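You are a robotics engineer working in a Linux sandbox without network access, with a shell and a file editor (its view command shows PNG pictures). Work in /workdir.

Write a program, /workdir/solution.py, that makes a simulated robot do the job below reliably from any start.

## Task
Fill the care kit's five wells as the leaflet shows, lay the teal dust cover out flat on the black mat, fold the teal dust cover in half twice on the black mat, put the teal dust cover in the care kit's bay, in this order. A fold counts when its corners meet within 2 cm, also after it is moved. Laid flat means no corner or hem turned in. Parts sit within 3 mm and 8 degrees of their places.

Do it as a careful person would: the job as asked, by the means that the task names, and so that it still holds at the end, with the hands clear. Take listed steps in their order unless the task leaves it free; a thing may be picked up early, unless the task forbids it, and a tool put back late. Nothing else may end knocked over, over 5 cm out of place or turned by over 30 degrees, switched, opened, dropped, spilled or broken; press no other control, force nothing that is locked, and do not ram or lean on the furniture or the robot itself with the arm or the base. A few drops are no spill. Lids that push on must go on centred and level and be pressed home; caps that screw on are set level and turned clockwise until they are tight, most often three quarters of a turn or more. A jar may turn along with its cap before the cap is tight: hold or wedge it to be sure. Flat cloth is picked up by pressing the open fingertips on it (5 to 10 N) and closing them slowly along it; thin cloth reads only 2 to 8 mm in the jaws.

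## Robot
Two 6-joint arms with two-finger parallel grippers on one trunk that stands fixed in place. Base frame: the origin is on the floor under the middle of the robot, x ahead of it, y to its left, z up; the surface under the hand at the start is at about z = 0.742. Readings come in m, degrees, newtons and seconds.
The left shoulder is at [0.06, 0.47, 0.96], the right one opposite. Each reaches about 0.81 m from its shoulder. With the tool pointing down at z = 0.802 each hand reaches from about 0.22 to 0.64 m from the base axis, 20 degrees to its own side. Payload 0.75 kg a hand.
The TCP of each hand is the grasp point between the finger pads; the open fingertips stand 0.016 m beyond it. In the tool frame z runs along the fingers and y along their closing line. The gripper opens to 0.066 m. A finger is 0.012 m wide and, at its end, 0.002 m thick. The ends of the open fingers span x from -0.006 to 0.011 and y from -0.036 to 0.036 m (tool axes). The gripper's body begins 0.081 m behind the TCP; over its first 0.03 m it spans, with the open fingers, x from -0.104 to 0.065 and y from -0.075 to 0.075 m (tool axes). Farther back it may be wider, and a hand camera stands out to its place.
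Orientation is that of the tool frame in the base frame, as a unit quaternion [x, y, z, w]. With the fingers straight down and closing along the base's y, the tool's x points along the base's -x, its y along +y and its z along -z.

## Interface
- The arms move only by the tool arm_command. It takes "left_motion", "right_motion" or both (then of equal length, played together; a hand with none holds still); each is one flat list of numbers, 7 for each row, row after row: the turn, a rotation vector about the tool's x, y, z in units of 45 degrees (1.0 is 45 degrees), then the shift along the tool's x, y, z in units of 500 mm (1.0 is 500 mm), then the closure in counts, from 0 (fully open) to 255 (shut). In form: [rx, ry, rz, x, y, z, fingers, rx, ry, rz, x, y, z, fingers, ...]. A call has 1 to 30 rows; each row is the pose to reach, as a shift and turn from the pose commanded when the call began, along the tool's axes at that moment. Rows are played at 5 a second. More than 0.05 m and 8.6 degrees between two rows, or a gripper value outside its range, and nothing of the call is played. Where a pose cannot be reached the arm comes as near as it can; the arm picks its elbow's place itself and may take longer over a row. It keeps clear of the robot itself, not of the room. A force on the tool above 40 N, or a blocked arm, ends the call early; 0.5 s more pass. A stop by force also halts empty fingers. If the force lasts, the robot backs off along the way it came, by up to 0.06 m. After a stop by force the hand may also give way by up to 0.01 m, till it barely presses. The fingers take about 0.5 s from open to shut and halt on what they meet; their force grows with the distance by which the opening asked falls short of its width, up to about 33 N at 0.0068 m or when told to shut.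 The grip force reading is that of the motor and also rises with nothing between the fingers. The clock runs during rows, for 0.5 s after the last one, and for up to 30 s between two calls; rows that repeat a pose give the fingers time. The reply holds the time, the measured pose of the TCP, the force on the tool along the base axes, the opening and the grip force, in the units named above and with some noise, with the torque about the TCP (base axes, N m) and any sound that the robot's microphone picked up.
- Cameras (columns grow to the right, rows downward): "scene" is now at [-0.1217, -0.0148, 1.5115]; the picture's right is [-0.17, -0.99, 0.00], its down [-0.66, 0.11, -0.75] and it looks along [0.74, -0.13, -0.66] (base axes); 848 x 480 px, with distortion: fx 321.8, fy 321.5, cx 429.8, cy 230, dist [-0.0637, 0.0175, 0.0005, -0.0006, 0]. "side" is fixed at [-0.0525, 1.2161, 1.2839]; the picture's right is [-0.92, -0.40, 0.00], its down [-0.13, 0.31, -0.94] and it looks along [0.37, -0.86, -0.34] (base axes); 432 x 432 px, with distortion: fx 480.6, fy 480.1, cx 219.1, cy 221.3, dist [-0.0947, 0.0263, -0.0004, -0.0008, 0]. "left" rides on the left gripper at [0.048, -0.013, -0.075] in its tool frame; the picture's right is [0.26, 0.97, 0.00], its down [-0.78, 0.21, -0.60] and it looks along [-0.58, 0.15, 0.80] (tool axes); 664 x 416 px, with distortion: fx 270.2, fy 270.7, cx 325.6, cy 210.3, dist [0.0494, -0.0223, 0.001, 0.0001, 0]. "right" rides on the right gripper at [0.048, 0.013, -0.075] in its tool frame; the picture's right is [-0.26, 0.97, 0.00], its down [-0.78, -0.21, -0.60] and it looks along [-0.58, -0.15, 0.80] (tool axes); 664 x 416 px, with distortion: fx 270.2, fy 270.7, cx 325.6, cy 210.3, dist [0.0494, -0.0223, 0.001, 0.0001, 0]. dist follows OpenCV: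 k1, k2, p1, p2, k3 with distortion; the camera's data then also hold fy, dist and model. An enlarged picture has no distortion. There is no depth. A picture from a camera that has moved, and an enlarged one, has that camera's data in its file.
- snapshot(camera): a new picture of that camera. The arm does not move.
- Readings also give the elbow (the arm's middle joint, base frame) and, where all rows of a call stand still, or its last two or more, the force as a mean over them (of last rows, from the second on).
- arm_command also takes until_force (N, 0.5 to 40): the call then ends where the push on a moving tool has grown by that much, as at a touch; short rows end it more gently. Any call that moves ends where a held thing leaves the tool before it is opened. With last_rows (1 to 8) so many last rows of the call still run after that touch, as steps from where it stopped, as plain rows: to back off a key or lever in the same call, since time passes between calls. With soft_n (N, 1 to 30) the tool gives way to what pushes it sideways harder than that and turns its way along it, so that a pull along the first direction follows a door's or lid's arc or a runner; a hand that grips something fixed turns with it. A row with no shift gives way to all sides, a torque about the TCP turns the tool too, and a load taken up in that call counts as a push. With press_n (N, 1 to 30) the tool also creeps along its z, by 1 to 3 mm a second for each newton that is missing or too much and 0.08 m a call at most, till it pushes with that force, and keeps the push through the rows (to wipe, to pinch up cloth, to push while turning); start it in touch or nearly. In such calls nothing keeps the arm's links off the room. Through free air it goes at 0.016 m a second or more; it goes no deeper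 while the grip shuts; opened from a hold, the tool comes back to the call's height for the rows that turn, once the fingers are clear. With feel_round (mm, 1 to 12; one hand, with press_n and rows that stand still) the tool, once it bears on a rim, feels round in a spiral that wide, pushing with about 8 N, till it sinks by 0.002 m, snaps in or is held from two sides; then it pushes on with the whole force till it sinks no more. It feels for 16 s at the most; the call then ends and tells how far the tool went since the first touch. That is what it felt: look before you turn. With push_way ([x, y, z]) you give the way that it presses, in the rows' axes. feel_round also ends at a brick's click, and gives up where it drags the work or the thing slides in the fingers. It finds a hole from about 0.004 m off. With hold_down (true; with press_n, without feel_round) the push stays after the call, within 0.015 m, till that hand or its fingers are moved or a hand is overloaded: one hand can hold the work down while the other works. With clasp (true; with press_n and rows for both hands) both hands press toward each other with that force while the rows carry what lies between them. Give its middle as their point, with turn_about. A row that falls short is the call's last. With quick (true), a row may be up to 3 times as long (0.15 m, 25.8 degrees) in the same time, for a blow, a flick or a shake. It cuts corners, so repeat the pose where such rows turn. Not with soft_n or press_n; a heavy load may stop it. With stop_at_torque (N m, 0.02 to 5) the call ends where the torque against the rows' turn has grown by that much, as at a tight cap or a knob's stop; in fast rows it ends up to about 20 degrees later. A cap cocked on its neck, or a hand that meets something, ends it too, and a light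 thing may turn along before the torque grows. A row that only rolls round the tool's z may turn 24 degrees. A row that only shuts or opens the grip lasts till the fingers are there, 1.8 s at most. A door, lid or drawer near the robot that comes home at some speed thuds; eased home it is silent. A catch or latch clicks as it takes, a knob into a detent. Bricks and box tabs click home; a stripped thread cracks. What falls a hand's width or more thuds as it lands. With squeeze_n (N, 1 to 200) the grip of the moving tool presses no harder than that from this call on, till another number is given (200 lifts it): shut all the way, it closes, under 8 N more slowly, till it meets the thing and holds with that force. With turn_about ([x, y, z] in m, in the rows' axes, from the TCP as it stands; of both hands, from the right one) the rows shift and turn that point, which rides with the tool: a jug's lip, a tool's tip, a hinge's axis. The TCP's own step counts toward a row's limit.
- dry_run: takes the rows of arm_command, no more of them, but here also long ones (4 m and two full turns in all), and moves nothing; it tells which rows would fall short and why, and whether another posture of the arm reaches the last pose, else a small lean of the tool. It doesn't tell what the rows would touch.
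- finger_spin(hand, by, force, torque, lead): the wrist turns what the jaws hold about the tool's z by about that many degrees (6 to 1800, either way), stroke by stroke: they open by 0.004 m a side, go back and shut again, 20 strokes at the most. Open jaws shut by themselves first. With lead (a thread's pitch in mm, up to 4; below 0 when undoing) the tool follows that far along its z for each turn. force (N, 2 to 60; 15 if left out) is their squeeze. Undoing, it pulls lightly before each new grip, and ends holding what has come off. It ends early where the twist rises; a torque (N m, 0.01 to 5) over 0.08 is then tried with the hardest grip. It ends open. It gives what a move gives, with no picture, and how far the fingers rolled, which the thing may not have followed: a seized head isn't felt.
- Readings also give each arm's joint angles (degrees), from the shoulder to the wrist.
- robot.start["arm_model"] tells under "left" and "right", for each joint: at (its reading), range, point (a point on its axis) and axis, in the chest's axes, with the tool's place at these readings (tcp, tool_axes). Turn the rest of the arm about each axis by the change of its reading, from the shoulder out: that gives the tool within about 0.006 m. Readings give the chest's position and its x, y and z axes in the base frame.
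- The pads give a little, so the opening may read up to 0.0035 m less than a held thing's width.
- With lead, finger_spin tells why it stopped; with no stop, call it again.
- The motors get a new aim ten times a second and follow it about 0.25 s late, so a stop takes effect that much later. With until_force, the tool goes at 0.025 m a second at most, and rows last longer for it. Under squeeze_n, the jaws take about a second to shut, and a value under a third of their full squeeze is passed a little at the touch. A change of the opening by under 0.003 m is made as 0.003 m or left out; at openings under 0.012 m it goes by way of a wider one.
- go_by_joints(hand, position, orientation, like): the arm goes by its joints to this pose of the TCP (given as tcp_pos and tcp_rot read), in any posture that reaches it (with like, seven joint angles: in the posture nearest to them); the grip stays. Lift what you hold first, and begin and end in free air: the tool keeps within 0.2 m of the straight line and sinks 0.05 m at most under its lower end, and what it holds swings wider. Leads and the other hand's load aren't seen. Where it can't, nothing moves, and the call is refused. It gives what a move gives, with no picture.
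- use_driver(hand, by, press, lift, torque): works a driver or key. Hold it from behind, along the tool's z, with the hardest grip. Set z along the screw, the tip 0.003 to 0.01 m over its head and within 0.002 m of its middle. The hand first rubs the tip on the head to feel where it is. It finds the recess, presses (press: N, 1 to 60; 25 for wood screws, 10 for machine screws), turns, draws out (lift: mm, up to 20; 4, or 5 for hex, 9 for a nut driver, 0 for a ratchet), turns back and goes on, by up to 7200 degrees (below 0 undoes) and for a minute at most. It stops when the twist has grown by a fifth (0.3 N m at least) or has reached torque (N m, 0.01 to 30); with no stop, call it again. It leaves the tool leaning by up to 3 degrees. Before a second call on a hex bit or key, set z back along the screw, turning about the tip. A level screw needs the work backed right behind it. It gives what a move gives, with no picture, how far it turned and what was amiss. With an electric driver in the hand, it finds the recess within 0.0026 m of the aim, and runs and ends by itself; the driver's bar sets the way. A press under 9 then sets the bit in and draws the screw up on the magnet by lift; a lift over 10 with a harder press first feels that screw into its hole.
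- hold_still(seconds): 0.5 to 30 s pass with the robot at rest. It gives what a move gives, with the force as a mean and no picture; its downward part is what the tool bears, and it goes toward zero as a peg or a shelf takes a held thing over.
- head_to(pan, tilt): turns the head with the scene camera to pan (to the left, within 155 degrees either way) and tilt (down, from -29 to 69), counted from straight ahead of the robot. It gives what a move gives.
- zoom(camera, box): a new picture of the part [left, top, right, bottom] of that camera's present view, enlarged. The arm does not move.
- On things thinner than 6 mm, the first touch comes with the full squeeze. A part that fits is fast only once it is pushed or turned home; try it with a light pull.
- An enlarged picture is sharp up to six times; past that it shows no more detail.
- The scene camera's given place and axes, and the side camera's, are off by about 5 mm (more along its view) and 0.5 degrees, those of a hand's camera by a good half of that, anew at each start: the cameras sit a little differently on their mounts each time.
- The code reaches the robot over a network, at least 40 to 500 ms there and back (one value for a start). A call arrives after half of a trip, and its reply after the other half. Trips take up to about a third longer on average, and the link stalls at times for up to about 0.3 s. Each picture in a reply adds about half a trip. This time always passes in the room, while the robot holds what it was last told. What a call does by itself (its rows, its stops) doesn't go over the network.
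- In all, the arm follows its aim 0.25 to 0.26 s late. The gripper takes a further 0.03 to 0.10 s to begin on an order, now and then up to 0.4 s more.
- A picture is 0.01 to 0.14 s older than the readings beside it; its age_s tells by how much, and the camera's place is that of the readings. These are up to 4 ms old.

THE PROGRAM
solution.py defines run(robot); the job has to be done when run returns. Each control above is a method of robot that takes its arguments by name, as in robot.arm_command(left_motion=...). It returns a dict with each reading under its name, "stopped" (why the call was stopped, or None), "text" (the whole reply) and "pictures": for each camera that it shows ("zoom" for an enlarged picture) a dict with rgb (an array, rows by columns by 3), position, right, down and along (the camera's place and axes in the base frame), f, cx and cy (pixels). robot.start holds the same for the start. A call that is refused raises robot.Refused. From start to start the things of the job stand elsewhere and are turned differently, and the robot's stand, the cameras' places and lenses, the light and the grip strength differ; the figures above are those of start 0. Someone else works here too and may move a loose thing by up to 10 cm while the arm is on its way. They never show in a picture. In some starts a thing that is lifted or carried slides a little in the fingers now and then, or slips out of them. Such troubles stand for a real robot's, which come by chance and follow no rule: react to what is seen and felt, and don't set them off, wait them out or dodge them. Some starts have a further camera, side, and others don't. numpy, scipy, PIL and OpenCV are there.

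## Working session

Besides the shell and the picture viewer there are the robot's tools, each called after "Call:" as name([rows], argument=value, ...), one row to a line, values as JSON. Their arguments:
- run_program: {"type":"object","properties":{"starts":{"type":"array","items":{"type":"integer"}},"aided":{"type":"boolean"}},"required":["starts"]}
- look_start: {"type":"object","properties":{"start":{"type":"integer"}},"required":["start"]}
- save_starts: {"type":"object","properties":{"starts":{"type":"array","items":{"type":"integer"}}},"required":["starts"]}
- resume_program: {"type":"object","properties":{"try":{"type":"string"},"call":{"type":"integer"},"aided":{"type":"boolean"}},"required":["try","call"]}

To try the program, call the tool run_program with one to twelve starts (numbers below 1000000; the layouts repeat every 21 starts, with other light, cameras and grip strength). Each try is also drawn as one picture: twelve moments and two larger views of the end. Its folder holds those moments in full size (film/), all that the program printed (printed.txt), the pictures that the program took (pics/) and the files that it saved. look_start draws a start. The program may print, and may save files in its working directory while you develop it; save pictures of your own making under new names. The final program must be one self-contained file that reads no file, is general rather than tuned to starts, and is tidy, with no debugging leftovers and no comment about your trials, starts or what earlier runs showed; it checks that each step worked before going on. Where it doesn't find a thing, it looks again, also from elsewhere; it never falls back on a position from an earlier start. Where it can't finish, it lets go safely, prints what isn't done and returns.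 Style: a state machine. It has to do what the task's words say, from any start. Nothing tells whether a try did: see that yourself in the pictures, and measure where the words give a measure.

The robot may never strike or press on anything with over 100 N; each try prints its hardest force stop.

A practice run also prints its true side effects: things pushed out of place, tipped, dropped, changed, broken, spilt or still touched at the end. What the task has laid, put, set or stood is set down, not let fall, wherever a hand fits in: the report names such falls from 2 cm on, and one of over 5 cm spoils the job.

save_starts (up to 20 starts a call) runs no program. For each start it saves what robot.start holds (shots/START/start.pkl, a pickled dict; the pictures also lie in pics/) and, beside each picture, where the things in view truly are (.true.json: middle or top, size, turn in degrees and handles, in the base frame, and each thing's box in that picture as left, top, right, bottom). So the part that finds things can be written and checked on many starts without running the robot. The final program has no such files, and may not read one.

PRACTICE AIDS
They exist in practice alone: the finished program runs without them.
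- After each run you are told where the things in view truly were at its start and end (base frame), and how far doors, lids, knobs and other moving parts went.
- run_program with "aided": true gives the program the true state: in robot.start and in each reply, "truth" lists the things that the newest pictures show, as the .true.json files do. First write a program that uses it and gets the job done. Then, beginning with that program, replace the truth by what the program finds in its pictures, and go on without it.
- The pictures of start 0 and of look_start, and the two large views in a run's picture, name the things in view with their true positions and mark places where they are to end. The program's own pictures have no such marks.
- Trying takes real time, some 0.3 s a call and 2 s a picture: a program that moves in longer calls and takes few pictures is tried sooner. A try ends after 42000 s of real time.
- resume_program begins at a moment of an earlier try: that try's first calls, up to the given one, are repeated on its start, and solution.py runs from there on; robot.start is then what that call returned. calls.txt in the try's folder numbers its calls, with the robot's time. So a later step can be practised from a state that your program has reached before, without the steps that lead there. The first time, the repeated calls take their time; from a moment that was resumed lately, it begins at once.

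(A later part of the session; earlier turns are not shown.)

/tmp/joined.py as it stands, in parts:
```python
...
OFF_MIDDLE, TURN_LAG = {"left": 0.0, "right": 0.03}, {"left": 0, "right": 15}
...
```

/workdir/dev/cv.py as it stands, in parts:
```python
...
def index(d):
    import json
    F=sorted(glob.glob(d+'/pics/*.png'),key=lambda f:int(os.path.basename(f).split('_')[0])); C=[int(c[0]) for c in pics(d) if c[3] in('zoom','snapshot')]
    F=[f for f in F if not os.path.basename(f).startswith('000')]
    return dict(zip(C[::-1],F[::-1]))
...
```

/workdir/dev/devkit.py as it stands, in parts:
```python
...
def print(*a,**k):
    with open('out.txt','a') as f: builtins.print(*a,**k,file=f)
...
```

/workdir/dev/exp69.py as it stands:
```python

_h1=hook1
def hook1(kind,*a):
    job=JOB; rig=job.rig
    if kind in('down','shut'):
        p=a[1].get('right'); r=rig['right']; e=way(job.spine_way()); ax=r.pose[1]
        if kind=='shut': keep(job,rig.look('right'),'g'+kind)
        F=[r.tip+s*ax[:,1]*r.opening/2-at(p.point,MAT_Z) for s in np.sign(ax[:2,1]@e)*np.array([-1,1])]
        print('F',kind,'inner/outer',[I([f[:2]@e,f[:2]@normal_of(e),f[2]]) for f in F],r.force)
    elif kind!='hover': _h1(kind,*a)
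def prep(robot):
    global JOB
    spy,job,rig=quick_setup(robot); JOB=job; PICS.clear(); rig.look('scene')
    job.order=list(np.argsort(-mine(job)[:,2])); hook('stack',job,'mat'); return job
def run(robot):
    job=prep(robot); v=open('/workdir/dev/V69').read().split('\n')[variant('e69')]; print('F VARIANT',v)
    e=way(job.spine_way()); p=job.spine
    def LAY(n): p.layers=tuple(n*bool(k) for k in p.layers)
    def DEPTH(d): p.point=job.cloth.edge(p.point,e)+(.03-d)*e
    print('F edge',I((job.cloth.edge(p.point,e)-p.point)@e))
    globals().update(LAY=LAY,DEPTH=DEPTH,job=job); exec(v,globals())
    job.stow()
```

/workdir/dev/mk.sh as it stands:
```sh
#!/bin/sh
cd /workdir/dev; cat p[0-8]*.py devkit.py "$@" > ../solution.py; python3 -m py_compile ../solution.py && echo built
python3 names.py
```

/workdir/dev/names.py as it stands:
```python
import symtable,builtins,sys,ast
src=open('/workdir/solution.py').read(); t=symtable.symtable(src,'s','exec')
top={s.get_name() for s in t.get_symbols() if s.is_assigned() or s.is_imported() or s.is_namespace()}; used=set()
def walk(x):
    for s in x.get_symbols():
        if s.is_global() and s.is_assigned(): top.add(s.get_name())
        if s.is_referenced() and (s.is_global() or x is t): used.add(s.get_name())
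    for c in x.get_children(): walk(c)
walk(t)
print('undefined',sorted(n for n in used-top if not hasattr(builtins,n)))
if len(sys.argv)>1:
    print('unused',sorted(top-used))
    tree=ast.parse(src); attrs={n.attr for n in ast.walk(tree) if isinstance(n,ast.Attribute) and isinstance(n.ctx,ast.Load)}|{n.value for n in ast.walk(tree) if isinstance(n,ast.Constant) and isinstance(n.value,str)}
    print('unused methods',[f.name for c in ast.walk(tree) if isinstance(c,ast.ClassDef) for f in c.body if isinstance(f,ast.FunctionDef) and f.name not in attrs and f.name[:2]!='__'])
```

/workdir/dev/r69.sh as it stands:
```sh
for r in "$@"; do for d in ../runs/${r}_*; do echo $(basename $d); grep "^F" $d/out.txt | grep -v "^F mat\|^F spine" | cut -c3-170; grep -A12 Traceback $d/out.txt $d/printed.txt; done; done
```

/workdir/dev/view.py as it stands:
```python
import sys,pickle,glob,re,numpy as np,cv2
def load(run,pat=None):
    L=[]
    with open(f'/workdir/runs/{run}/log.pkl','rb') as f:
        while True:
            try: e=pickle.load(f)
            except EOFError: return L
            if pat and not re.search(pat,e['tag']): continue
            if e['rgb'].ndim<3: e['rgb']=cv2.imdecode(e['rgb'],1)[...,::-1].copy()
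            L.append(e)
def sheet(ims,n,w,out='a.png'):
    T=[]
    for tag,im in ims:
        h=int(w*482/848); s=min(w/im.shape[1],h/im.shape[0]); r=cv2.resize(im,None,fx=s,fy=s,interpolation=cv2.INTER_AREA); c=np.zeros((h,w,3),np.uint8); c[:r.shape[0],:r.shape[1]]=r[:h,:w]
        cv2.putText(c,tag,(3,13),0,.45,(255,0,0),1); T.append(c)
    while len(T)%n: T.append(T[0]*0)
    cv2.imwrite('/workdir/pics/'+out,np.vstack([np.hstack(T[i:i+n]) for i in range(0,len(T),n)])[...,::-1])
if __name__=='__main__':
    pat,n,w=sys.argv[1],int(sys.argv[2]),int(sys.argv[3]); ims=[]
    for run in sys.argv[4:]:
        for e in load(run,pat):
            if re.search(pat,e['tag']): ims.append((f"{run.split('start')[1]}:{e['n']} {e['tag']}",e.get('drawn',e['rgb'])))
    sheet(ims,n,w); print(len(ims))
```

```bash
cd /workdir/dev; sh r69.sh 145 146 147 148
```

```text
145_start55
VARIANT LAY(3);DEPTH(.028)
edge 28
down inner/outer [[-28, -1, 6], [28, -1, 2]] [4.6 4.3 7.8]
shut inner/outer [[-16, -2, 3], [-16, -2, 3]] [10.7  2.9  3.8]
down inner/outer [[-29, -1, 6], [30, -1, 2]] [6.8 4.8 7.2]
shut inner/outer [[-14, -4, 2], [-14, -4, 2]] [ 8.4 -3.1  3.9]
down inner/outer [[-32, -1, 6], [32, -2, 2]] [8.8 6.1 7. ]
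shut inner/outer [[-16, -4, 2], [-16, -4, 2]] [16.3  3.   4.2]
../runs/145_start55/printed.txt:Traceback (most recent call last):
../runs/145_start55/printed.txt-  File "<frozen runpy>", line 203, in _run_module_as_main
../runs/145_start55/printed.txt-  File "<frozen runpy>", line 88, in _run_code
../runs/145_start55/printed.txt-    got = runpy.run_path("solution.py")["run"](Robot())
../runs/145_start55/printed.txt-  File "solution.py", line 2982, in run
../runs/145_start55/printed.txt-    job.stow()
../runs/145_start55/printed.txt-    ~~~~~~~~^^
../runs/145_start55/printed.txt-  File "solution.py", line 2552, in stow
../runs/145_start55/printed.txt-    raise Trouble("the fingers do not get hold of the whole packet")
../runs/145_start55/printed.txt-<run_path>.Trouble: the fingers do not get hold of the whole packet
146_start55
VARIANT LAY(3);DEPTH(.028);OFF_MIDDLE['left']=.03
edge 28
down inner/outer [[-27, -1, 6], [29, -2, 2]] [4.8 4.5 6. ]
shut inner/outer [[-16, -1, 3], [-16, -1, 3]] [21.5 10.9  1.8]
down inner/outer [[-31, -1, 6], [29, -1, 2]] [5.1 4.  7.4]
shut inner/outer [[-13, -4, 2], [-13, -4, 2]] [ 7.2 -1.8  4.8]
down inner/outer [[-32, -2, 6], [31, -2, 1]] [ 9.6  8.1 10.3]
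shut inner/outer [[-20, -3, 4], [-12, -3, 3]] [ 2.6 -5.1  4.7]
regripped [[27, -16, 3], [-9, 11, 4], [-6, 1, 1], [-12, 4, 1]] GAP 45 plan 45 top 30 
../runs/146_start55/printed.txt:Traceback (most recent call last):
../runs/146_start55/printed.txt-  File "<frozen runpy>", line 203, in _run_module_as_main
../runs/146_start55/printed.txt-  File "<frozen runpy>", line 88, in _run_code
../runs/146_start55/printed.txt-    got = runpy.run_path("solution.py")["run"](Robot())
../runs/146_start55/printed.txt-  File "solution.py", line 2982, in run
../runs/146_start55/printed.txt-    job.stow()
../runs/146_start55/printed.txt-    ~~~~~~~~^^
../runs/146_start55/printed.txt-  File "solution.py", line 2554, in stow
../runs/146_start55/printed.txt-    carry(rig, {"right": self.trail_path(plan)}, 0.08)
../runs/146_start55/printed.txt-    ~~~~~^^^^^^^^^^^^^^^^^^^^^^^^^^^^^^^^^^^^^^^^^^^^^
../runs/146_start55/printed.txt-  File "solution.py", line 1599, in carry
../runs/146_start55/printed.txt-    carry_along(rig, rig.trace(paths, speed, 36))
147_start15
VARIANT LAY(3);DEPTH(.028)
edge 12
down inner/outer [[-27, 1, 8], [28, 0, 4]] [ 6.1  1.6 10.8]
shut inner/outer [[-19, 0, 6], [-19, 0, 6]] [10.   4.3  5. ]
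down inner/outer [[-30, -1, 8], [31, -2, 4]] [5.7 3.  9. ]
shut inner/outer [[-19, 0, 6], [-19, 0, 6]] [11.9  2.3  8.5]
down inner/outer [[-30, 0, 8], [33, -1, 4]] [ 8.7  5.8 11.1]
shut inner/outer [[-14, -2, 5], [-14, -2, 5]] [11.2 -1.9  5.6]
../runs/147_start15/printed.txt:Traceback (most recent call last):
../runs/147_start15/printed.txt-  File "<frozen runpy>", line 203, in _run_module_as_main
../runs/147_start15/printed.txt-  File "<frozen runpy>", line 88, in _run_code
../runs/147_start15/printed.txt-    got = runpy.run_path("solution.py")["run"](Robot())
../runs/147_start15/printed.txt-  File "solution.py", line 2982, in run
../runs/147_start15/printed.txt-    job.stow()
../runs/147_start15/printed.txt-    ~~~~~~~~^^
../runs/147_start15/printed.txt-  File "solution.py", line 2552, in stow
../runs/147_start15/printed.txt-    raise Trouble("the fingers do not get hold of the whole packet")
../runs/147_start15/printed.txt-<run_path>.Trouble: the fingers do not get hold of the whole packet
148_start15
VARIANT LAY(3);DEPTH(.028);OFF_MIDDLE['left']=.03
edge 12
down inner/outer [[-27, -1, 8], [29, -1, 4]] [7.  3.2 8.9]
shut inner/outer [[-12, -1, 5], [-12, -1, 5]] [10.9  2.3  4.9]
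down inner/outer [[-30, 0, 8], [30, 0, 4]] [ 9.   7.6 10.1]
shut inner/outer [[-14, -1, 5], [-14, -1, 5]] [15.8  4.9  3.9]
down inner/outer [[-33, -1, 8], [31, -1, 4]] [9.1 8.1 6. ]
shut inner/outer [[-18, -2, 5], [-18, -2, 5]] [8.  0.1 3.7]
../runs/148_start15/printed.txt:Traceback (most recent call last):
../runs/148_start15/printed.txt-  File "<frozen runpy>", line 203, in _run_module_as_main
../runs/148_start15/printed.txt-  File "<frozen runpy>", line 88, in _run_code
../runs/148_start15/printed.txt-    got = runpy.run_path("solution.py")["run"](Robot())
../runs/148_start15/printed.txt-  File "solution.py", line 2982, in run
../runs/148_start15/printed.txt-    job.stow()
../runs/148_start15/printed.txt-    ~~~~~~~~^^
../runs/148_start15/printed.txt-  File "solution.py", line 2552, in stow
../runs/148_start15/printed.txt-    raise Trouble("the fingers do not get hold of the whole packet")
../runs/148_start15/printed.txt-<run_path>.Trouble: the fingers do not get hold of the whole packet
```

```bash
cd /workdir/dev; sed -i 's/^    job.stow()$/    try: job.stow()\n    except Trouble as t: print("F TROUBLE",t)/' exp69.py; cat >> V69 <<'E'
DEPTH(.05);OFF_MIDDLE['left']=.045
DEPTH(.05);OFF_MIDDLE['left']=.045
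LAY(3);DEPTH(.05);OFF_MIDDLE['left']=.03
LAY(3);DEPTH(.05);OFF_MIDDLE['left']=.03
E
./mk.sh hooksm.py exp69.py
```

```text
built
undefined []
```

Call:
resume_program(try="140_start55", call=370, aided=true)

```text
start 55: the program ran to its end; ended at 724 s after 26 calls; force stops 0; side effects: none; picture: runs/149_start55/film.png
truly, at the start (base frame, m): small grease tub middle [0.448, 0.451, 0.764], turned -99.0 degrees; oil dropper bottle middle [0.595, 0.437, 0.789], turned -134.0 degrees; spare tap tube middle [0.376, 0.465, 0.784], turned -88.0 degrees; push grease gun middle [0.296, 0.527, 0.789], turned -120.0 degrees; fuse vial middle [0.546, 0.397, 0.768], turned -160.0 degrees; teal dust cover middle [0.494, 0.182, 0.765], its own corners [[0.528, 0.222, 0.743], [0.587, 0.145, 0.747], [0.503, 0.224, 0.805], [0.339, 0.209, 0.743]], 19% lying open; black mat top [0.48, 0.12, 0.742], turned -90.0 degrees; care kit's bay top [0.515, -0.275, 0.744], turned -90.0 degrees; care kit case middle [0.482, -0.275, 0.757], turned -90.0 degrees
truly, at the end (base frame, m): small grease tub middle [0.333, -0.189, 0.768], turned -174.0 degrees; oil dropper bottle middle [0.331, -0.241, 0.793], turned 180.0 degrees; spare tap tube middle [0.332, -0.284, 0.788], turned -120.0 degrees; push grease gun middle [0.332, -0.325, 0.793], turned 164.0 degrees; fuse vial middle [0.331, -0.367, 0.772], turned 154.0 degrees; teal dust cover middle [0.509, -0.294, 0.749], its own corners [[0.419, -0.196, 0.745], [0.418, -0.204, 0.745], [0.413, -0.23, 0.748], [0.426, -0.195, 0.748]], 25% lying open; black mat top [0.48, 0.12, 0.742], turned -90.0 degrees; care kit's bay top [0.516, -0.277, 0.744], turned -90.0 degrees; care kit case middle [0.483,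 -0.276, 0.757], turned -90.0 degrees
```

Call:
resume_program(try="138_start15", call=149, aided=true)

```text
start 15: the program ran to its end; ended at 409 s after 14 calls; force stops 0; side effects: none; picture: runs/150_start15/film.png
truly, at the start (base frame, m): small grease tub middle [0.478, 0.512, 0.764], turned -47.0 degrees; oil dropper bottle middle [0.58, 0.491, 0.789], turned 86.0 degrees; spare tap tube middle [0.395, 0.416, 0.784], turned -75.0 degrees; push grease gun middle [0.324, 0.458, 0.789], turned -50.0 degrees; fuse vial middle [0.472, 0.428, 0.768], turned 49.0 degrees; teal dust cover middle [0.471, 0.042, 0.766], its own corners [[0.495, 0.092, 0.743], [0.583, 0.058, 0.743], [0.425, 0.012, 0.779], [0.32, -0.015, 0.743]], 20% lying open; black mat top [0.48, 0.12, 0.742], turned -90.0 degrees; care kit's bay top [0.515, -0.275, 0.744], turned -90.0 degrees; care kit case middle [0.482, -0.275, 0.757], turned -90.0 degrees
truly, at the end (base frame, m): small grease tub middle [0.477, 0.596, 0.764], turned -52.0 degrees; oil dropper bottle middle [0.575, 0.581, 0.789], turned 91.0 degrees; spare tap tube middle [0.393, 0.605, 0.751], turned 0.0 degrees; push grease gun middle [0.318, 0.62, 0.754], turned 5.0 degrees; fuse vial middle [0.481, 0.47, 0.748], turned -12.0 degrees; teal dust cover middle [0.497, -0.304, 0.75], its own corners [[0.397, -0.219, 0.753], [0.408, -0.227, 0.754], [0.403, -0.222, 0.745], [0.401, -0.219, 0.75]], 23% lying open; black mat top [0.48, 0.12, 0.742], turned -90.0 degrees; care kit's bay top [0.516, -0.277, 0.744], turned -90.0 degrees; care kit case middle [0.483, -0.277, 0.757], turned -90.0 degrees
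```

Call:
resume_program(try="140_start55", call=370, aided=true)

```text
start 55: the program ran to its end; ended at 706 s after 13 calls; force stops 0; side effects: none; picture: runs/151_start55/film.png
truly, at the start (base frame, m): small grease tub middle [0.448, 0.451, 0.764], turned -99.0 degrees; oil dropper bottle middle [0.595, 0.437, 0.789], turned -134.0 degrees; spare tap tube middle [0.376, 0.465, 0.784], turned -88.0 degrees; push grease gun middle [0.296, 0.527, 0.789], turned -120.0 degrees; fuse vial middle [0.546, 0.397, 0.768], turned -160.0 degrees; teal dust cover middle [0.494, 0.182, 0.765], its own corners [[0.528, 0.222, 0.743], [0.587, 0.145, 0.747], [0.503, 0.224, 0.805], [0.339, 0.209, 0.743]], 19% lying open; black mat top [0.48, 0.12, 0.742], turned -90.0 degrees; care kit's bay top [0.515, -0.275, 0.744], turned -90.0 degrees; care kit case middle [0.482, -0.275, 0.757], turned -90.0 degrees
truly, at the end (base frame, m): small grease tub middle [0.332, -0.189, 0.768], turned -174.0 degrees; oil dropper bottle middle [0.331, -0.24, 0.793], turned 180.0 degrees; spare tap tube middle [0.332, -0.284, 0.788], turned -120.0 degrees; push grease gun middle [0.332, -0.325, 0.793], turned 164.0 degrees; fuse vial middle [0.331, -0.367, 0.772], turned 154.0 degrees; teal dust cover middle [0.501, -0.302, 0.75], its own corners [[0.407, -0.213, 0.745], [0.408, -0.218, 0.745], [0.405, -0.23, 0.755], [0.413, -0.211, 0.747]], 24% lying open; black mat top [0.48, 0.12, 0.742], turned -90.0 degrees; care kit's bay top [0.516, -0.276, 0.744], turned -90.0 degrees; care kit case middle [0.483, -0.276, 0.757], turned -90.0 degrees
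```

Call:
resume_program(try="138_start15", call=149, aided=true)

```text
start 15: the program ran to its end; ended at 408 s after 13 calls; force stops 0; side effects: none; picture: runs/152_start15/film.png
truly, at the start (base frame, m): small grease tub middle [0.478, 0.512, 0.764], turned -47.0 degrees; oil dropper bottle middle [0.58, 0.491, 0.789], turned 86.0 degrees; spare tap tube middle [0.395, 0.416, 0.784], turned -75.0 degrees; push grease gun middle [0.324, 0.458, 0.789], turned -50.0 degrees; fuse vial middle [0.472, 0.428, 0.768], turned 49.0 degrees; teal dust cover middle [0.471, 0.042, 0.766], its own corners [[0.495, 0.092, 0.743], [0.583, 0.058, 0.743], [0.425, 0.012, 0.779], [0.32, -0.015, 0.743]], 20% lying open; black mat top [0.48, 0.12, 0.742], turned -90.0 degrees; care kit's bay top [0.515, -0.275, 0.744], turned -90.0 degrees; care kit case middle [0.482, -0.275, 0.757], turned -90.0 degrees
truly, at the end (base frame, m): small grease tub middle [0.477, 0.596, 0.764], turned -52.0 degrees; oil dropper bottle middle [0.575, 0.581, 0.789], turned 91.0 degrees; spare tap tube middle [0.393, 0.605, 0.751], turned 0.0 degrees; push grease gun middle [0.318, 0.62, 0.754], turned 5.0 degrees; fuse vial middle [0.481, 0.47, 0.748], turned -12.0 degrees; teal dust cover middle [0.506, -0.298, 0.75], its own corners [[0.417, -0.205, 0.754], [0.424, -0.221, 0.756], [0.42, -0.198, 0.745], [0.418, -0.204, 0.752]], 24% lying open; black mat top [0.48, 0.12, 0.742], turned -90.0 degrees; care kit's bay top [0.516, -0.278, 0.744], turned -90.0 degrees; care kit case middle [0.483, -0.277, 0.757], turned -90.0 degrees
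```

```bash
cd /workdir/dev; sh r69.sh 149 150 151 152; python3 view.py 'gshut' 4 450 143_start55 144_start55 149_start55 151_start55 150_start15 152_start15
```

```text
149_start55
VARIANT DEPTH(.05);OFF_MIDDLE['left']=.045
edge 28
down inner/outer [[-27, -2, 8], [28, -2, 2]] [5.8 5.7 5.5]
shut inner/outer [[-10, -3, 4], [-8, -3, 4]] [14.2  5.   2.6]
down inner/outer [[-30, -1, 8], [29, -1, 2]] [-2.3 -0.9  8.4]
shut inner/outer [[-14, -2, 4], [-12, -2, 3]] [17.   8.3  3.4]
down inner/outer [[-31, -1, 8], [32, -2, 2]] [3.3 2.9 7.3]
shut inner/outer [[-17, -2, 4], [-8, -3, 3]] [19.6 10.   3.7]
regripped [[10, -4, 7], [-6, 5, 4], [1, -1, 1], [-5, 1, 1]] GAP 18 plan 17 top 23 
laid     [[23, -6, 7], [-11, 7, 6], [-2, -1, 3], [-10, 0, 3]] GAP 37 plan 37 top 51 from bay [-98, 72]
150_start15
VARIANT DEPTH(.05);OFF_MIDDLE['left']=.045
edge 12
down inner/outer [[-27, -1, 10], [28, -1, 4]] [ 3.1  1.6 10.1]
shut inner/outer [[-15, -3, 6], [-12, -3, 6]] [-3.3 -8.4  7.4]
regripped [[3, 6, 9], [-1, -6, 9], [-2, 0, 7], [0, 1, 1]] GAP 12 plan 12 top 32 
laid     [[5, 5, 12], [-3, -5, 10], [-3, -1, 8], [0, 1, 3]] GAP 13 plan 13 top 51 from bay [-114, 54]
151_start55
VARIANT LAY(3);DEPTH(.05);OFF_MIDDLE['left']=.03
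edge 28
down inner/outer [[-28, 0, 6], [27, -1, 2]] [7.4 7.1 6.2]
shut inner/outer [[-14, -1, 6], [-7, -1, 5]] [19.8  8.9  2.9]
regripped [[8, -4, 7], [-5, 3, 3], [2, 0, 1], [-5, 1, 1]] GAP 16 plan 15 top 35 
laid     [[12, -4, 13], [-7, 5, 5], [0, 0, 3], [-5, 0, 3]] GAP 22 plan 21 top 51 from bay [-109, 59]
152_start15
VARIANT LAY(3);DEPTH(.05);OFF_MIDDLE['left']=.03
edge 12
down inner/outer [[-27, -1, 8], [28, -1, 4]] [7.3 4.6 8.4]
shut inner/outer [[-17, 0, 7], [-11, 0, 6]] [10.6  3.1  5.7]
regripped [[14, 3, 13], [-4, -5, 9], [-6, 1, 8], [-4, 1, 1]] GAP 21 plan 20 top 30 
laid     [[14, 4, 14], [-2, -3, 12], [-3, -2, 10], [-8, 0, 3]] GAP 25 plan 22 top 53 from bay [-98, 70]
8
```

View /workdir/pics/a.png

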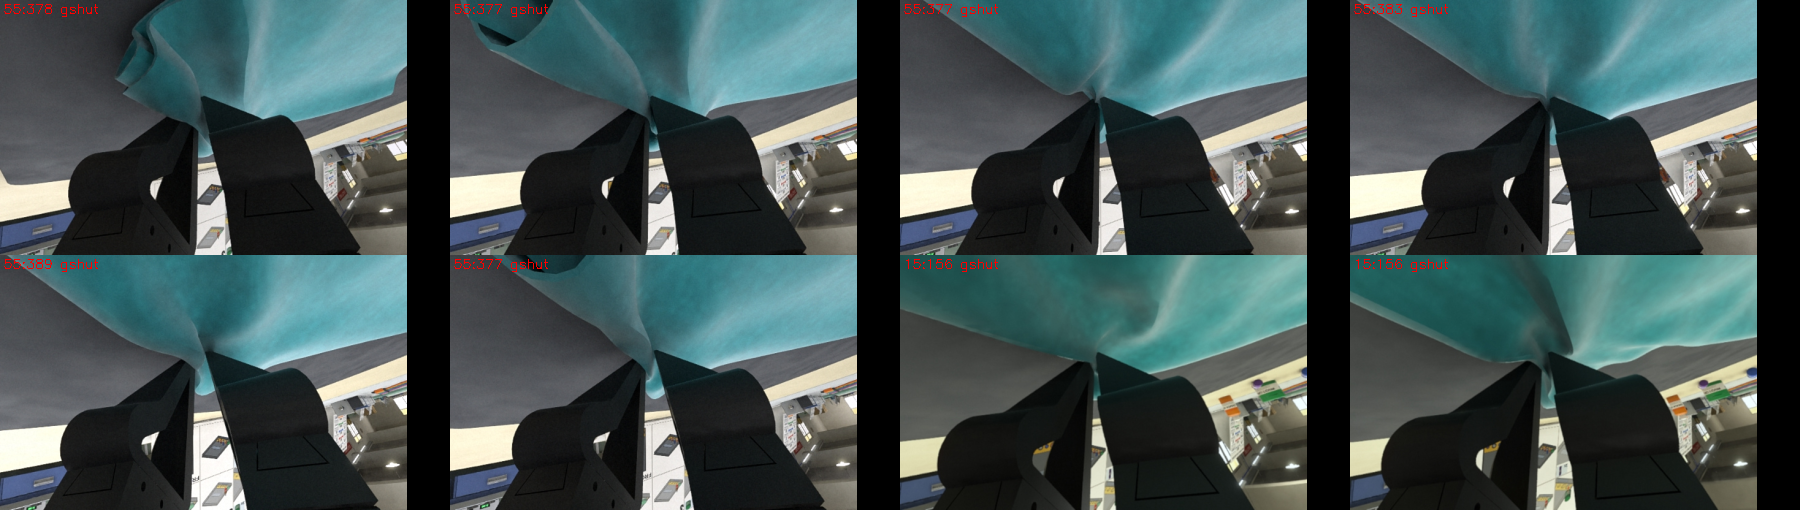

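```bash
cd /workdir/dev; cat >> V69 <<'E'
LAY(2.2);DEPTH(.052);OFF_MIDDLE['left']=.045
LAY(2.2);DEPTH(.052);OFF_MIDDLE['left']=.045
E
python3 cv.py 140 8 230 inspect.0 50:422:1046; cp ../pics/a.png ../pics/b.png
```

```text
40
```

Call:
resume_program(try="140_start55", call=370, aided=true)

```text
start 55: the program ran to its end; ended at 697 s after 14 calls; force stops 0; side effects: none; picture: runs/153_start55/film.png
truly, at the start (base frame, m): small grease tub middle [0.448, 0.451, 0.764], turned -99.0 degrees; oil dropper bottle middle [0.595, 0.437, 0.789], turned -134.0 degrees; spare tap tube middle [0.376, 0.465, 0.784], turned -88.0 degrees; push grease gun middle [0.296, 0.527, 0.789], turned -120.0 degrees; fuse vial middle [0.546, 0.397, 0.768], turned -160.0 degrees; teal dust cover middle [0.494, 0.182, 0.765], its own corners [[0.528, 0.222, 0.743], [0.587, 0.145, 0.747], [0.503, 0.224, 0.805], [0.339, 0.209, 0.743]], 19% lying open; black mat top [0.48, 0.12, 0.742], turned -90.0 degrees; care kit's bay top [0.515, -0.275, 0.744], turned -90.0 degrees; care kit case middle [0.482, -0.275, 0.757], turned -90.0 degrees
truly, at the end (base frame, m): small grease tub middle [0.333, -0.189, 0.768], turned -174.0 degrees; oil dropper bottle middle [0.332, -0.24, 0.793], turned 180.0 degrees; spare tap tube middle [0.332, -0.284, 0.788], turned -120.0 degrees; push grease gun middle [0.332, -0.325, 0.793], turned 164.0 degrees; fuse vial middle [0.331, -0.367, 0.772], turned 154.0 degrees; teal dust cover middle [0.504, -0.309, 0.751], its own corners [[0.408, -0.216, 0.745], [0.406, -0.225, 0.745], [0.403, -0.269, 0.747], [0.419, -0.214, 0.749]], 23% lying open; black mat top [0.48, 0.12, 0.742], turned -90.0 degrees; care kit's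 bay top [0.516, -0.277, 0.744], turned -91.0 degrees; care kit case middle [0.483, -0.276, 0.757], turned -91.0 degrees
```

Call:
resume_program(try="138_start15", call=149, aided=true)

```text
start 15: the program ran to its end; ended at 410 s after 14 calls; force stops 0; side effects: none; picture: runs/154_start15/film.png
truly, at the start (base frame, m): small grease tub middle [0.478, 0.512, 0.764], turned -47.0 degrees; oil dropper bottle middle [0.58, 0.491, 0.789], turned 86.0 degrees; spare tap tube middle [0.395, 0.416, 0.784], turned -75.0 degrees; push grease gun middle [0.324, 0.458, 0.789], turned -50.0 degrees; fuse vial middle [0.472, 0.428, 0.768], turned 49.0 degrees; teal dust cover middle [0.471, 0.042, 0.766], its own corners [[0.495, 0.092, 0.743], [0.583, 0.058, 0.743], [0.425, 0.012, 0.779], [0.32, -0.015, 0.743]], 20% lying open; black mat top [0.48, 0.12, 0.742], turned -90.0 degrees; care kit's bay top [0.515, -0.275, 0.744], turned -90.0 degrees; care kit case middle [0.482, -0.275, 0.757], turned -90.0 degrees
truly, at the end (base frame, m): small grease tub middle [0.477, 0.596, 0.764], turned -52.0 degrees; oil dropper bottle middle [0.575, 0.581, 0.789], turned 91.0 degrees; spare tap tube middle [0.393, 0.605, 0.751], turned 0.0 degrees; push grease gun middle [0.318, 0.62, 0.754], turned 5.0 degrees; fuse vial middle [0.481, 0.47, 0.748], turned -12.0 degrees; teal dust cover middle [0.504, -0.304, 0.754], its own corners [[0.414, -0.21, 0.753], [0.428, -0.217, 0.753], [0.413, -0.213, 0.745], [0.413, -0.212, 0.752]], 23% lying open; black mat top [0.48, 0.12, 0.742], turned -90.0 degrees; care kit's bay top [0.516, -0.277, 0.744], turned -90.0 degrees; care kit case middle [0.483, -0.277, 0.757], turned -90.0 degrees
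```

```bash
cd /workdir/dev; sh r69.sh 153 154; grep "flat?" ../runs/140_start50/out.txt | cut -c1-150
```

```text
153_start55
VARIANT LAY(2.2);DEPTH(.052);OFF_MIDDLE['left']=.045
edge 28
down inner/outer [[-27, 0, 5], [28, -1, 2]] [8.8 9.  7.1]
shut inner/outer [[-15, -1, 5], [-6, -1, 4]] [12.2  0.7  5.1]
regripped [[20, -9, 4], [-7, 8, 4], [-4, 0, 1], [-9, 1, 1]] GAP 31 plan 31 top 38 
laid     [[38, -6, 5], [-17, 10, 7], [-5, -3, 3], [-15, -1, 3]] GAP 57 plan 57 top 54 from bay [-108, 47]
154_start15
VARIANT LAY(2.2);DEPTH(.052);OFF_MIDDLE['left']=.045
edge 12
down inner/outer [[-27, -1, 7], [28, -1, 4]] [5.3 2.9 8.6]
shut inner/outer [[-17, 1, 8], [-10, 1, 7]] [16.7  6.   6.8]
regripped [[7, 10, 10], [-3, -5, 9], [-4, -2, 8], [-1, -2, 1]] GAP 18 plan 18 top 29 
laid     [[3, 12, 11], [-2, -3, 11], [-1, -4, 10], [1, -4, 3]] GAP 18 plan 17 top 55 from bay [-100, 64]
   flat? 1.012 [ 0.009 -0.016  0.019 -0.009] [ 0.014 -0.004  0.005  0.001] [[-0.132, 0.241], [0.162, 0.224], [0.137, -0.191], [-0.186, -0.182]]
   flat? 1.014 [ 0.011 -0.019  0.015 -0.007] [ 0.014 -0.002  0.003  0.002] [[-0.137, 0.243], [0.157, 0.225], [0.134, -0.19], [-0.185, -0.181]]
   flat? 1.017 [ 0.012 -0.02   0.014 -0.006] [ 0.015 -0.004  0.003  0.002] [[-0.137, 0.244], [0.16, 0.225], [0.132, -0.191], [-0.185, -0.179]]
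   flat? 0.996 [ 0.017 -0.027  0.014 -0.02 ] [ 0.009 -0.001  0.006  0.003] [[-0.137, 0.231], [0.158, 0.208], [0.135, -0.196], [-0.179, -0.19]]
   flat? 0.99 [ 0.005 -0.022  0.02  -0.027] [ 0.003 -0.003  0.01   0.002] [[-0.156, 0.205], [0.128, 0.218], [0.145, -0.194], [-0.173, -0.216]]
   flat? 0.997 [ 0.018 -0.037  0.015 -0.009] [ 0.002  0.005 -0.006  0.003] [[-0.18, 0.213], [0.125, 0.207], [0.157, -0.2], [-0.15, -0.222]]
   flat? 1.005 [ 0.008 -0.022  0.022 -0.019] [ 0.01  -0.006  0.008  0.002] [[-0.145, 0.222], [0.163, 0.211], [0.129, -0.201], [-0.18, -0.196]]
   flat? 1.018 [ 0.016 -0.017  0.013 -0.006] [0.005 0.016 0.007 0.001] [[-0.177, 0.233], [0.121, 0.217], [0.127, -0.193], [-0.172, -0.202]]
   flat? 1.021 [ 0.013 -0.011  0.015 -0.005] [ 0.005  0.017 -0.     0.003] [[-0.172, 0.234], [0.135, 0.213], [0.138, -0.195], [-0.171, -0.201]]
   flat? 1.022 [ 0.013 -0.014  0.015 -0.004] [ 0.004  0.017 -0.001  0.003] [[-0.171, 0.234], [0.135, 0.211], [0.138, -0.195], [-0.173, -0.202]]
   flat? 0.978 [-0.002 -0.031  0.019 -0.009] [0.028 0.001 0.005 0.002] [[-0.143, 0.222], [0.113, 0.223], [0.13, -0.197], [-0.178, -0.191]]
   flat? 1.032 [ 0.02  -0.014  0.017 -0.006] [ 0.025 -0.006  0.008  0.002] [[-0.149, 0.214], [0.153, 0.222], [0.122, -0.21], [-0.178, -0.203]]
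   flat? 0.998 [ 0.016 -0.043  0.015 -0.008] [ 0.003 -0.012 -0.007  0.003] [[-0.14, 0.252], [0.17, 0.217], [0.14, -0.196], [-0.172, -0.181]]
   flat? 1.035 [ 0.02  -0.01   0.021 -0.007] [ 0.014 -0.006  0.012  0.002] [[-0.165, 0.218], [0.145, 0.228], [0.122, -0.204], [-0.179, -0.207]]
   flat? 1.037 [ 0.021 -0.01   0.017 -0.005] [ 0.017 -0.003  0.004  0.002] [[-0.164, 0.218], [0.145, 0.226], [0.133, -0.204], [-0.177, -0.208]]
   flat? 1.038 [ 0.022 -0.011  0.02  -0.003] [ 0.017 -0.001  0.005  0.002] [[-0.167, 0.218], [0.14, 0.226], [0.131, -0.204], [-0.178, -0.208]]
```

View /workdir/pics/b.png

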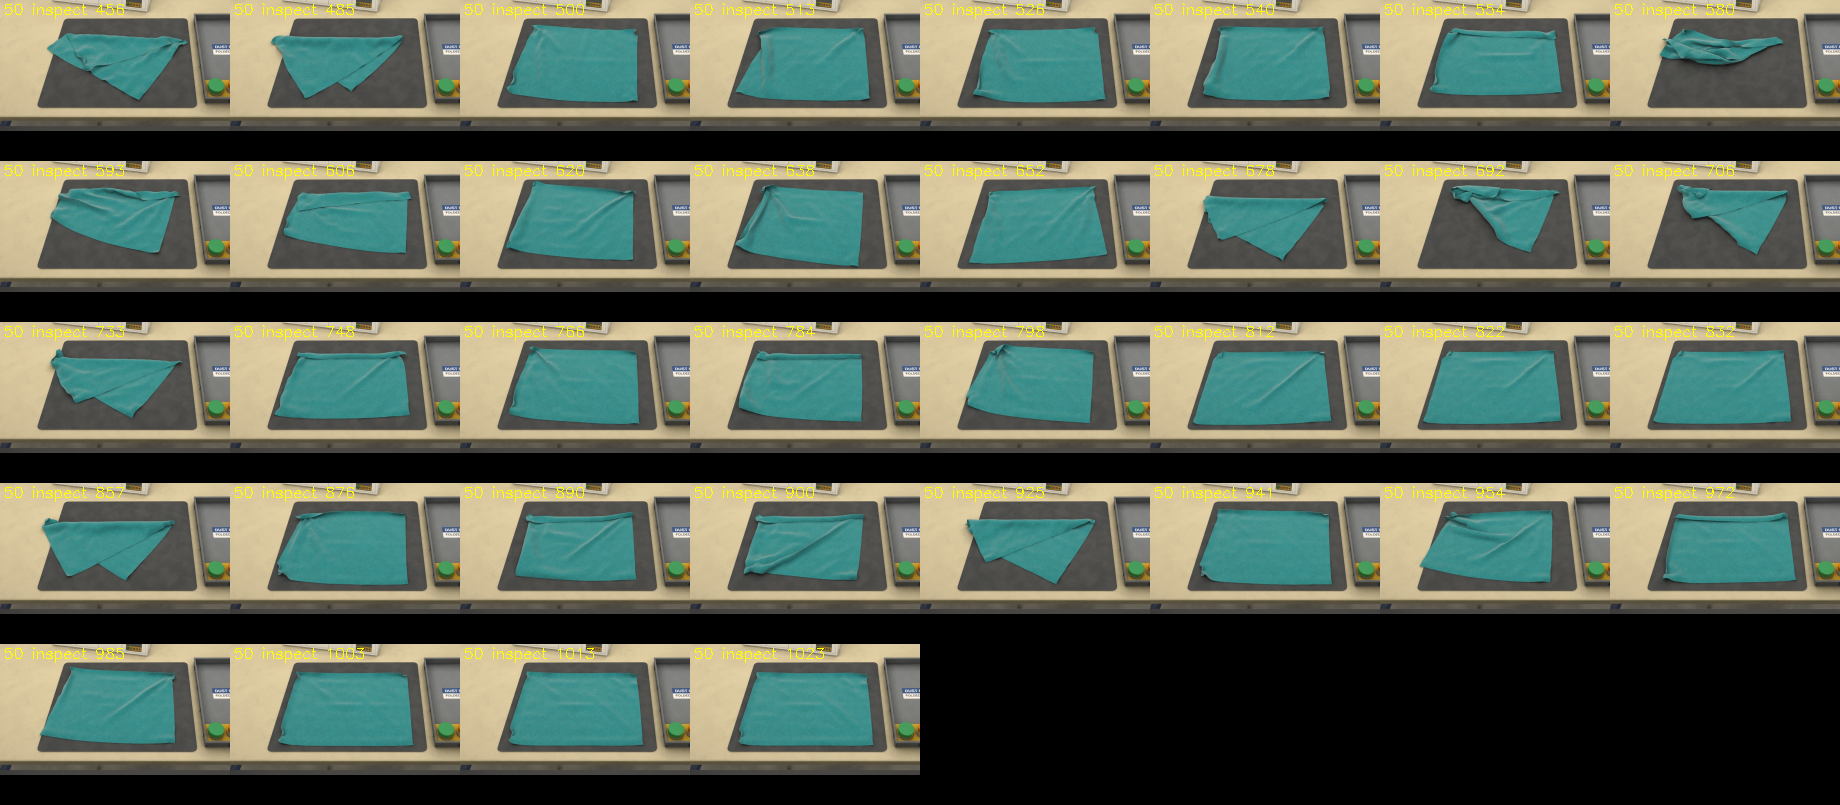

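```bash
cd /workdir/dev; python3 cv.py 140 9 210 inspect.0 42 48 55; grep -n "def long_hems" -A32 p6_cloth.py; grep -n "def bite" -A14 p6_cloth.py
```

```text
81
89:    def long_hems(self):
90-        """Pairs of tips that look like the ends of a long hem, as (doubt, left tip, right tip), best first."""
91-        found = []
92-        for one, two in itertools.combinations([tip for tip in self.tips if tip.angle < 145], 2):
93-            if CLOTH[1] - 0.09 < length(one.point - two.point) < CLOTH[1] + 0.025:
94-                share, span = self.hem_between(one.point, two.point)
95-                ends = sum(2 * tip.clutter + max(0.0, tip.angle - 100) / 100 for tip in (one, two))
96-                far_side = (one.point[0] + two.point[0]) / 2 > self.centre[0] + 0.02
97-                doubt = 4 * (1 - share) + 20 * max(0.0, abs(span - CLOTH[1] + 0.005) - 0.01) + ends + 0.3 * far_side
98-                found.append((doubt, *sorted((one, two), key=lambda tip: -tip.point[1])))
99-        return sorted(found, key=lambda hem: hem[0])
100-
101-    def box(self):
102-        """Corners of the tightest rectangle: near left, far left, far right, near right."""
103-        corners = cv2.boxPoints(cv2.minAreaRect(self.points.astype(np.float32))).astype(float)
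104-        return corners[[np.argmax(corners @ way(direction)) for direction in (135, 45, -45, -135)]]
105-
106-    def rectangle(self):
107-        """Middle of the tightest rectangle, the direction of its long sides, and its width and length."""
108-        middle, sides, turn = cv2.minAreaRect(self.points.astype(np.float32))
109-        return np.array(middle), way(turn if sides[0] > sides[1] else turn + 90), np.sort(sides)
110-
111-    def edge(self, point, direction):
112-        """Where the silhouette ends along the direction, near this point."""
113-        steps = np.arange(-0.05, 0.05, 0.0005)
114-        within = steps[self.inside(point + steps[:, None] * direction) > 0]
115-        if not len(within):
116-            raise Trouble("the dust cover does not lie as it should")
117-        return point + direction * within.max()
118-
119-    def corners(self):
120-        """The silhouette's outermost points toward the corners of its box."""
121-        box = self.box()
136:    def bite(self, spot, jaw_way, widest):
137-        """Middle and opening of jaws that close through the spot: astride the cloth, or else across its nearer edge."""
138-        steps, direction = np.arange(-0.06, 0.0601, 0.001), way(jaw_way)
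139-        lines = spot + steps[:, None, None] * direction + np.array([[-0.006], [0.0], [0.006]]) * normal_of(direction)
140-        free = (self.inside(lines) < 0).all(1)
141-        low, high = max(steps[free & (steps < 0)], default=-0.06), min(steps[free & (steps > 0)], default=0.06)
142-        if high - low < 0.052:
143-            return spot + direction * (low + high) / 2, min(high - low + 0.018, 0.064)
144-        edge, sign = (low, 1) if -low < high else (high, -1)
145-        return spot + direction * (edge + sign * (widest / 2 - 0.007)), widest
146-
147-
148-def find_cloth(camera, z=CLOTH_Z):
149-    mask = cv2.morphologyEx(teal(camera).astype(np.uint8), cv2.MORPH_OPEN, np.ones((2, 2), np.uint8))
150-    mask = cv2.morphologyEx(mask, cv2.MORPH_CLOSE, np.ones((3, 3), np.uint8))
```

View /workdir/pics/a.png

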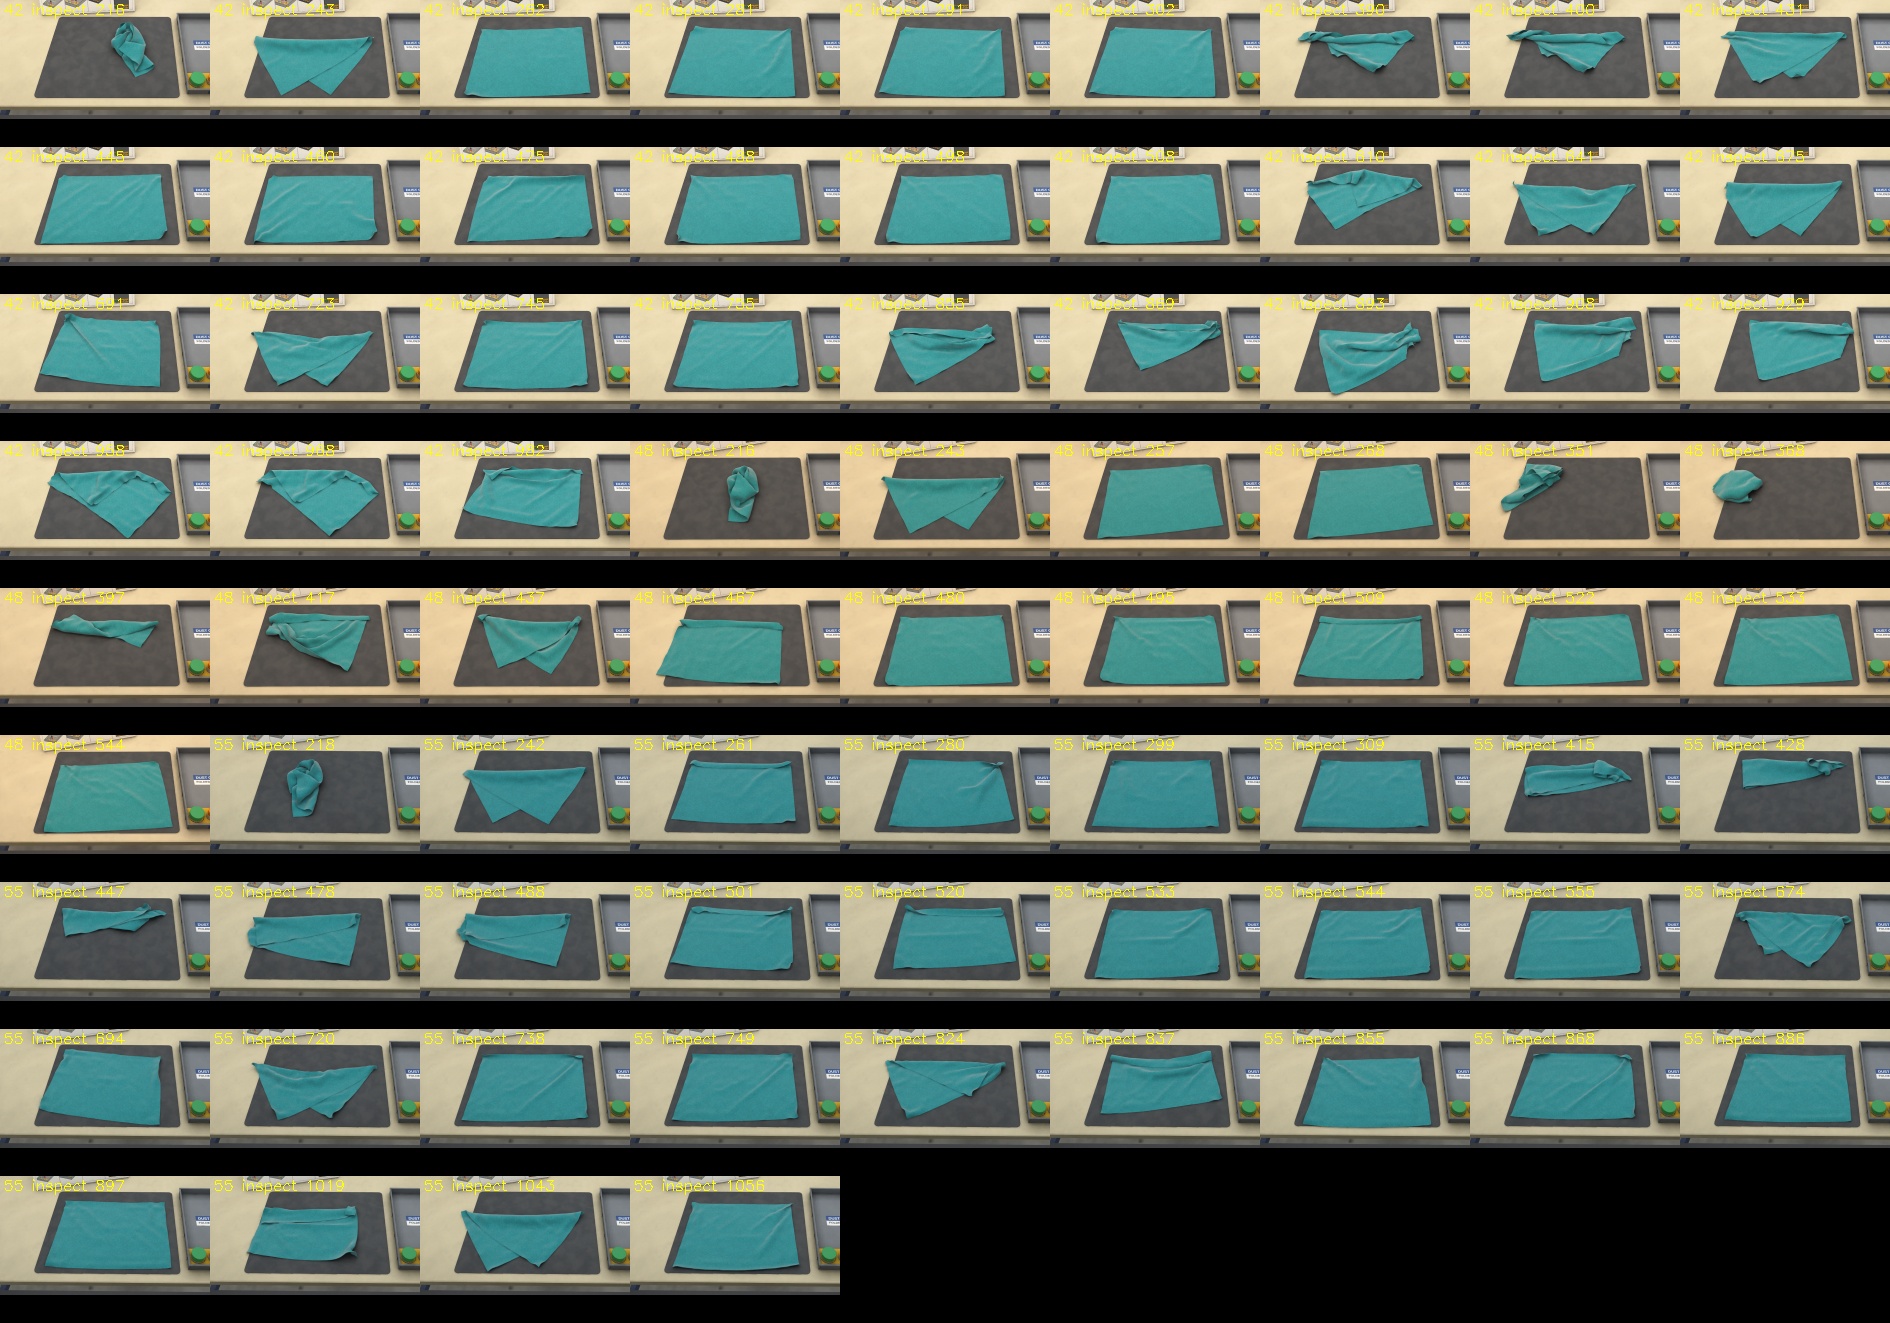

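```bash
cd /workdir/dev; cat > lf.py <<'E'
import sys,glob,cv2,numpy as np
from cv import index
for d in sorted(glob.glob('/workdir/runs/%s_*'%sys.argv[1])):
    X=index(d); P=[(l.split()[1],int(l.split()[2])) for l in open(d+'/out.txt') if l.startswith('   see ')]; prev=None; o=[]
    for tag,c in P:
        if tag=='tail': continue
        im=cv2.imread(X[c]); 
        if prev is not None and im.shape!=shape: continue
        shape=im.shape; g=cv2.GaussianBlur(im[:int(.1*shape[0]),150:700,0].astype(np.float32),(0,0),1.5); g=g/np.median(g)
        if prev is not None:
            e=(abs(g-prev)>.2).mean()
            if e>.01: o.append(f'{last}>{tag}{c}:{e:.2f}')
        prev,last=g,f'{tag}{c}'
    print(d[-7:],' '.join(o))
E
python3 lf.py 140; grep -n "def find_leaflet" -A32 p5_items.py p3_survey.py p4_plan.py | cut -d- -f3- | head -50
```

```text
start42 
start43 unfold359>unfold360:0.57 unfold360>inspect388:0.57
start44 
start45 
start46 
start47 
start48 
start49 
start50 
start51 unfold383>unfold384:0.68 unfold384>inspect411:0.68 unfold684>unfold685:0.68 unfold685>inspect715:0.68 unfold983>unfold984:0.68 unfold984>inspect1012:0.68
start52 
start55 unfold387>unfold388:0.66 unfold388>inspect415:0.66 unfold638>unfold639:0.65 unfold639>inspect674:0.65 unfold991>unfold992:0.66 unfold992>inspect1019:0.66
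p5_items.py:221:def find_leaflet(camera, mat):
    """Blocks for the leaflet that leans back behind the mat, from its white foot; none if it does not show."""
    grid = Grid(mat.centre + [0.16, -0.35], mat.centre + [0.33, 0.5], 0.003)
    plan = grid.view(camera, TABLE_Z).astype(float) + 1
    tint, bright = plan[..., 2] / plan[..., 0], plan.mean(2) > 0.6 * np.percentile(plan.mean(2), 90)
    parts, count = ndimage.label(bright & (tint > 1.1 * np.percentile(tint[bright], 15)))
    white = parts == 1 + np.argmax(np.bincount(parts.ravel(), minlength=2)[1:])
    columns = np.flatnonzero(white.any(0))
    if len(columns) < 80:
        return []
    front = grid.place(np.c_[white.argmax(0)[columns], columns])
    turn = -math.degrees(math.atan(np.median((front[30:, 0] - front[:-30, 0]) / (front[30:, 1] - front[:-30, 1]))))
    local = front @ np.array([way(turn), way(turn + 90)]).T
    foot = local[local[:, 0] < np.median(local[:, 0]) + 0.01]
    middle = np.median(foot[:, 0]) * way(turn) + (foot[:, 1].min() + foot[:, 1].max()) / 2 * way(turn + 90)
    return [Block(middle + way(turn) * (0.2 + back) / 2, TABLE_Z + height, half=((0.2 - back) / 2, 0.215), turn=turn)
            for back, height in ((-0.004, 0.06), (0.022, 0.14), (0.06, 0.27))]
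```

```bash
cd /workdir/dev; python3 - <<'E'
import cv2,numpy as np
from cv import index
T=[]
for s,cs in((55,(218,309,415,1056)),(50,(456,1023)),(48,(216,544))):
    X=index(f'/workdir/runs/140_start{s}')
    for c in cs:
        im=cv2.imread(X[c]); T.append(cv2.resize(im[:im.shape[0]//5],(848,90))); cv2.putText(T[-1],f'{s} {c}',(3,14),0,.5,(0,0,255),1)
F=[cv2.resize(cv2.imread(sorted(__import__('glob').glob(f'/workdir/runs/140_start{s}/film/*'))[k]),(640,360)) for s in(50,55) for k in(1,-1)]
cv2.imwrite('/workdir/pics/a.png',np.hstack([np.vstack(T),np.vstack([np.hstack([f[:,160:480] for f in F[:2]]),np.hstack([f[:,160:480] for f in F[2:]])])]))
E
```

```text
(no output)
```

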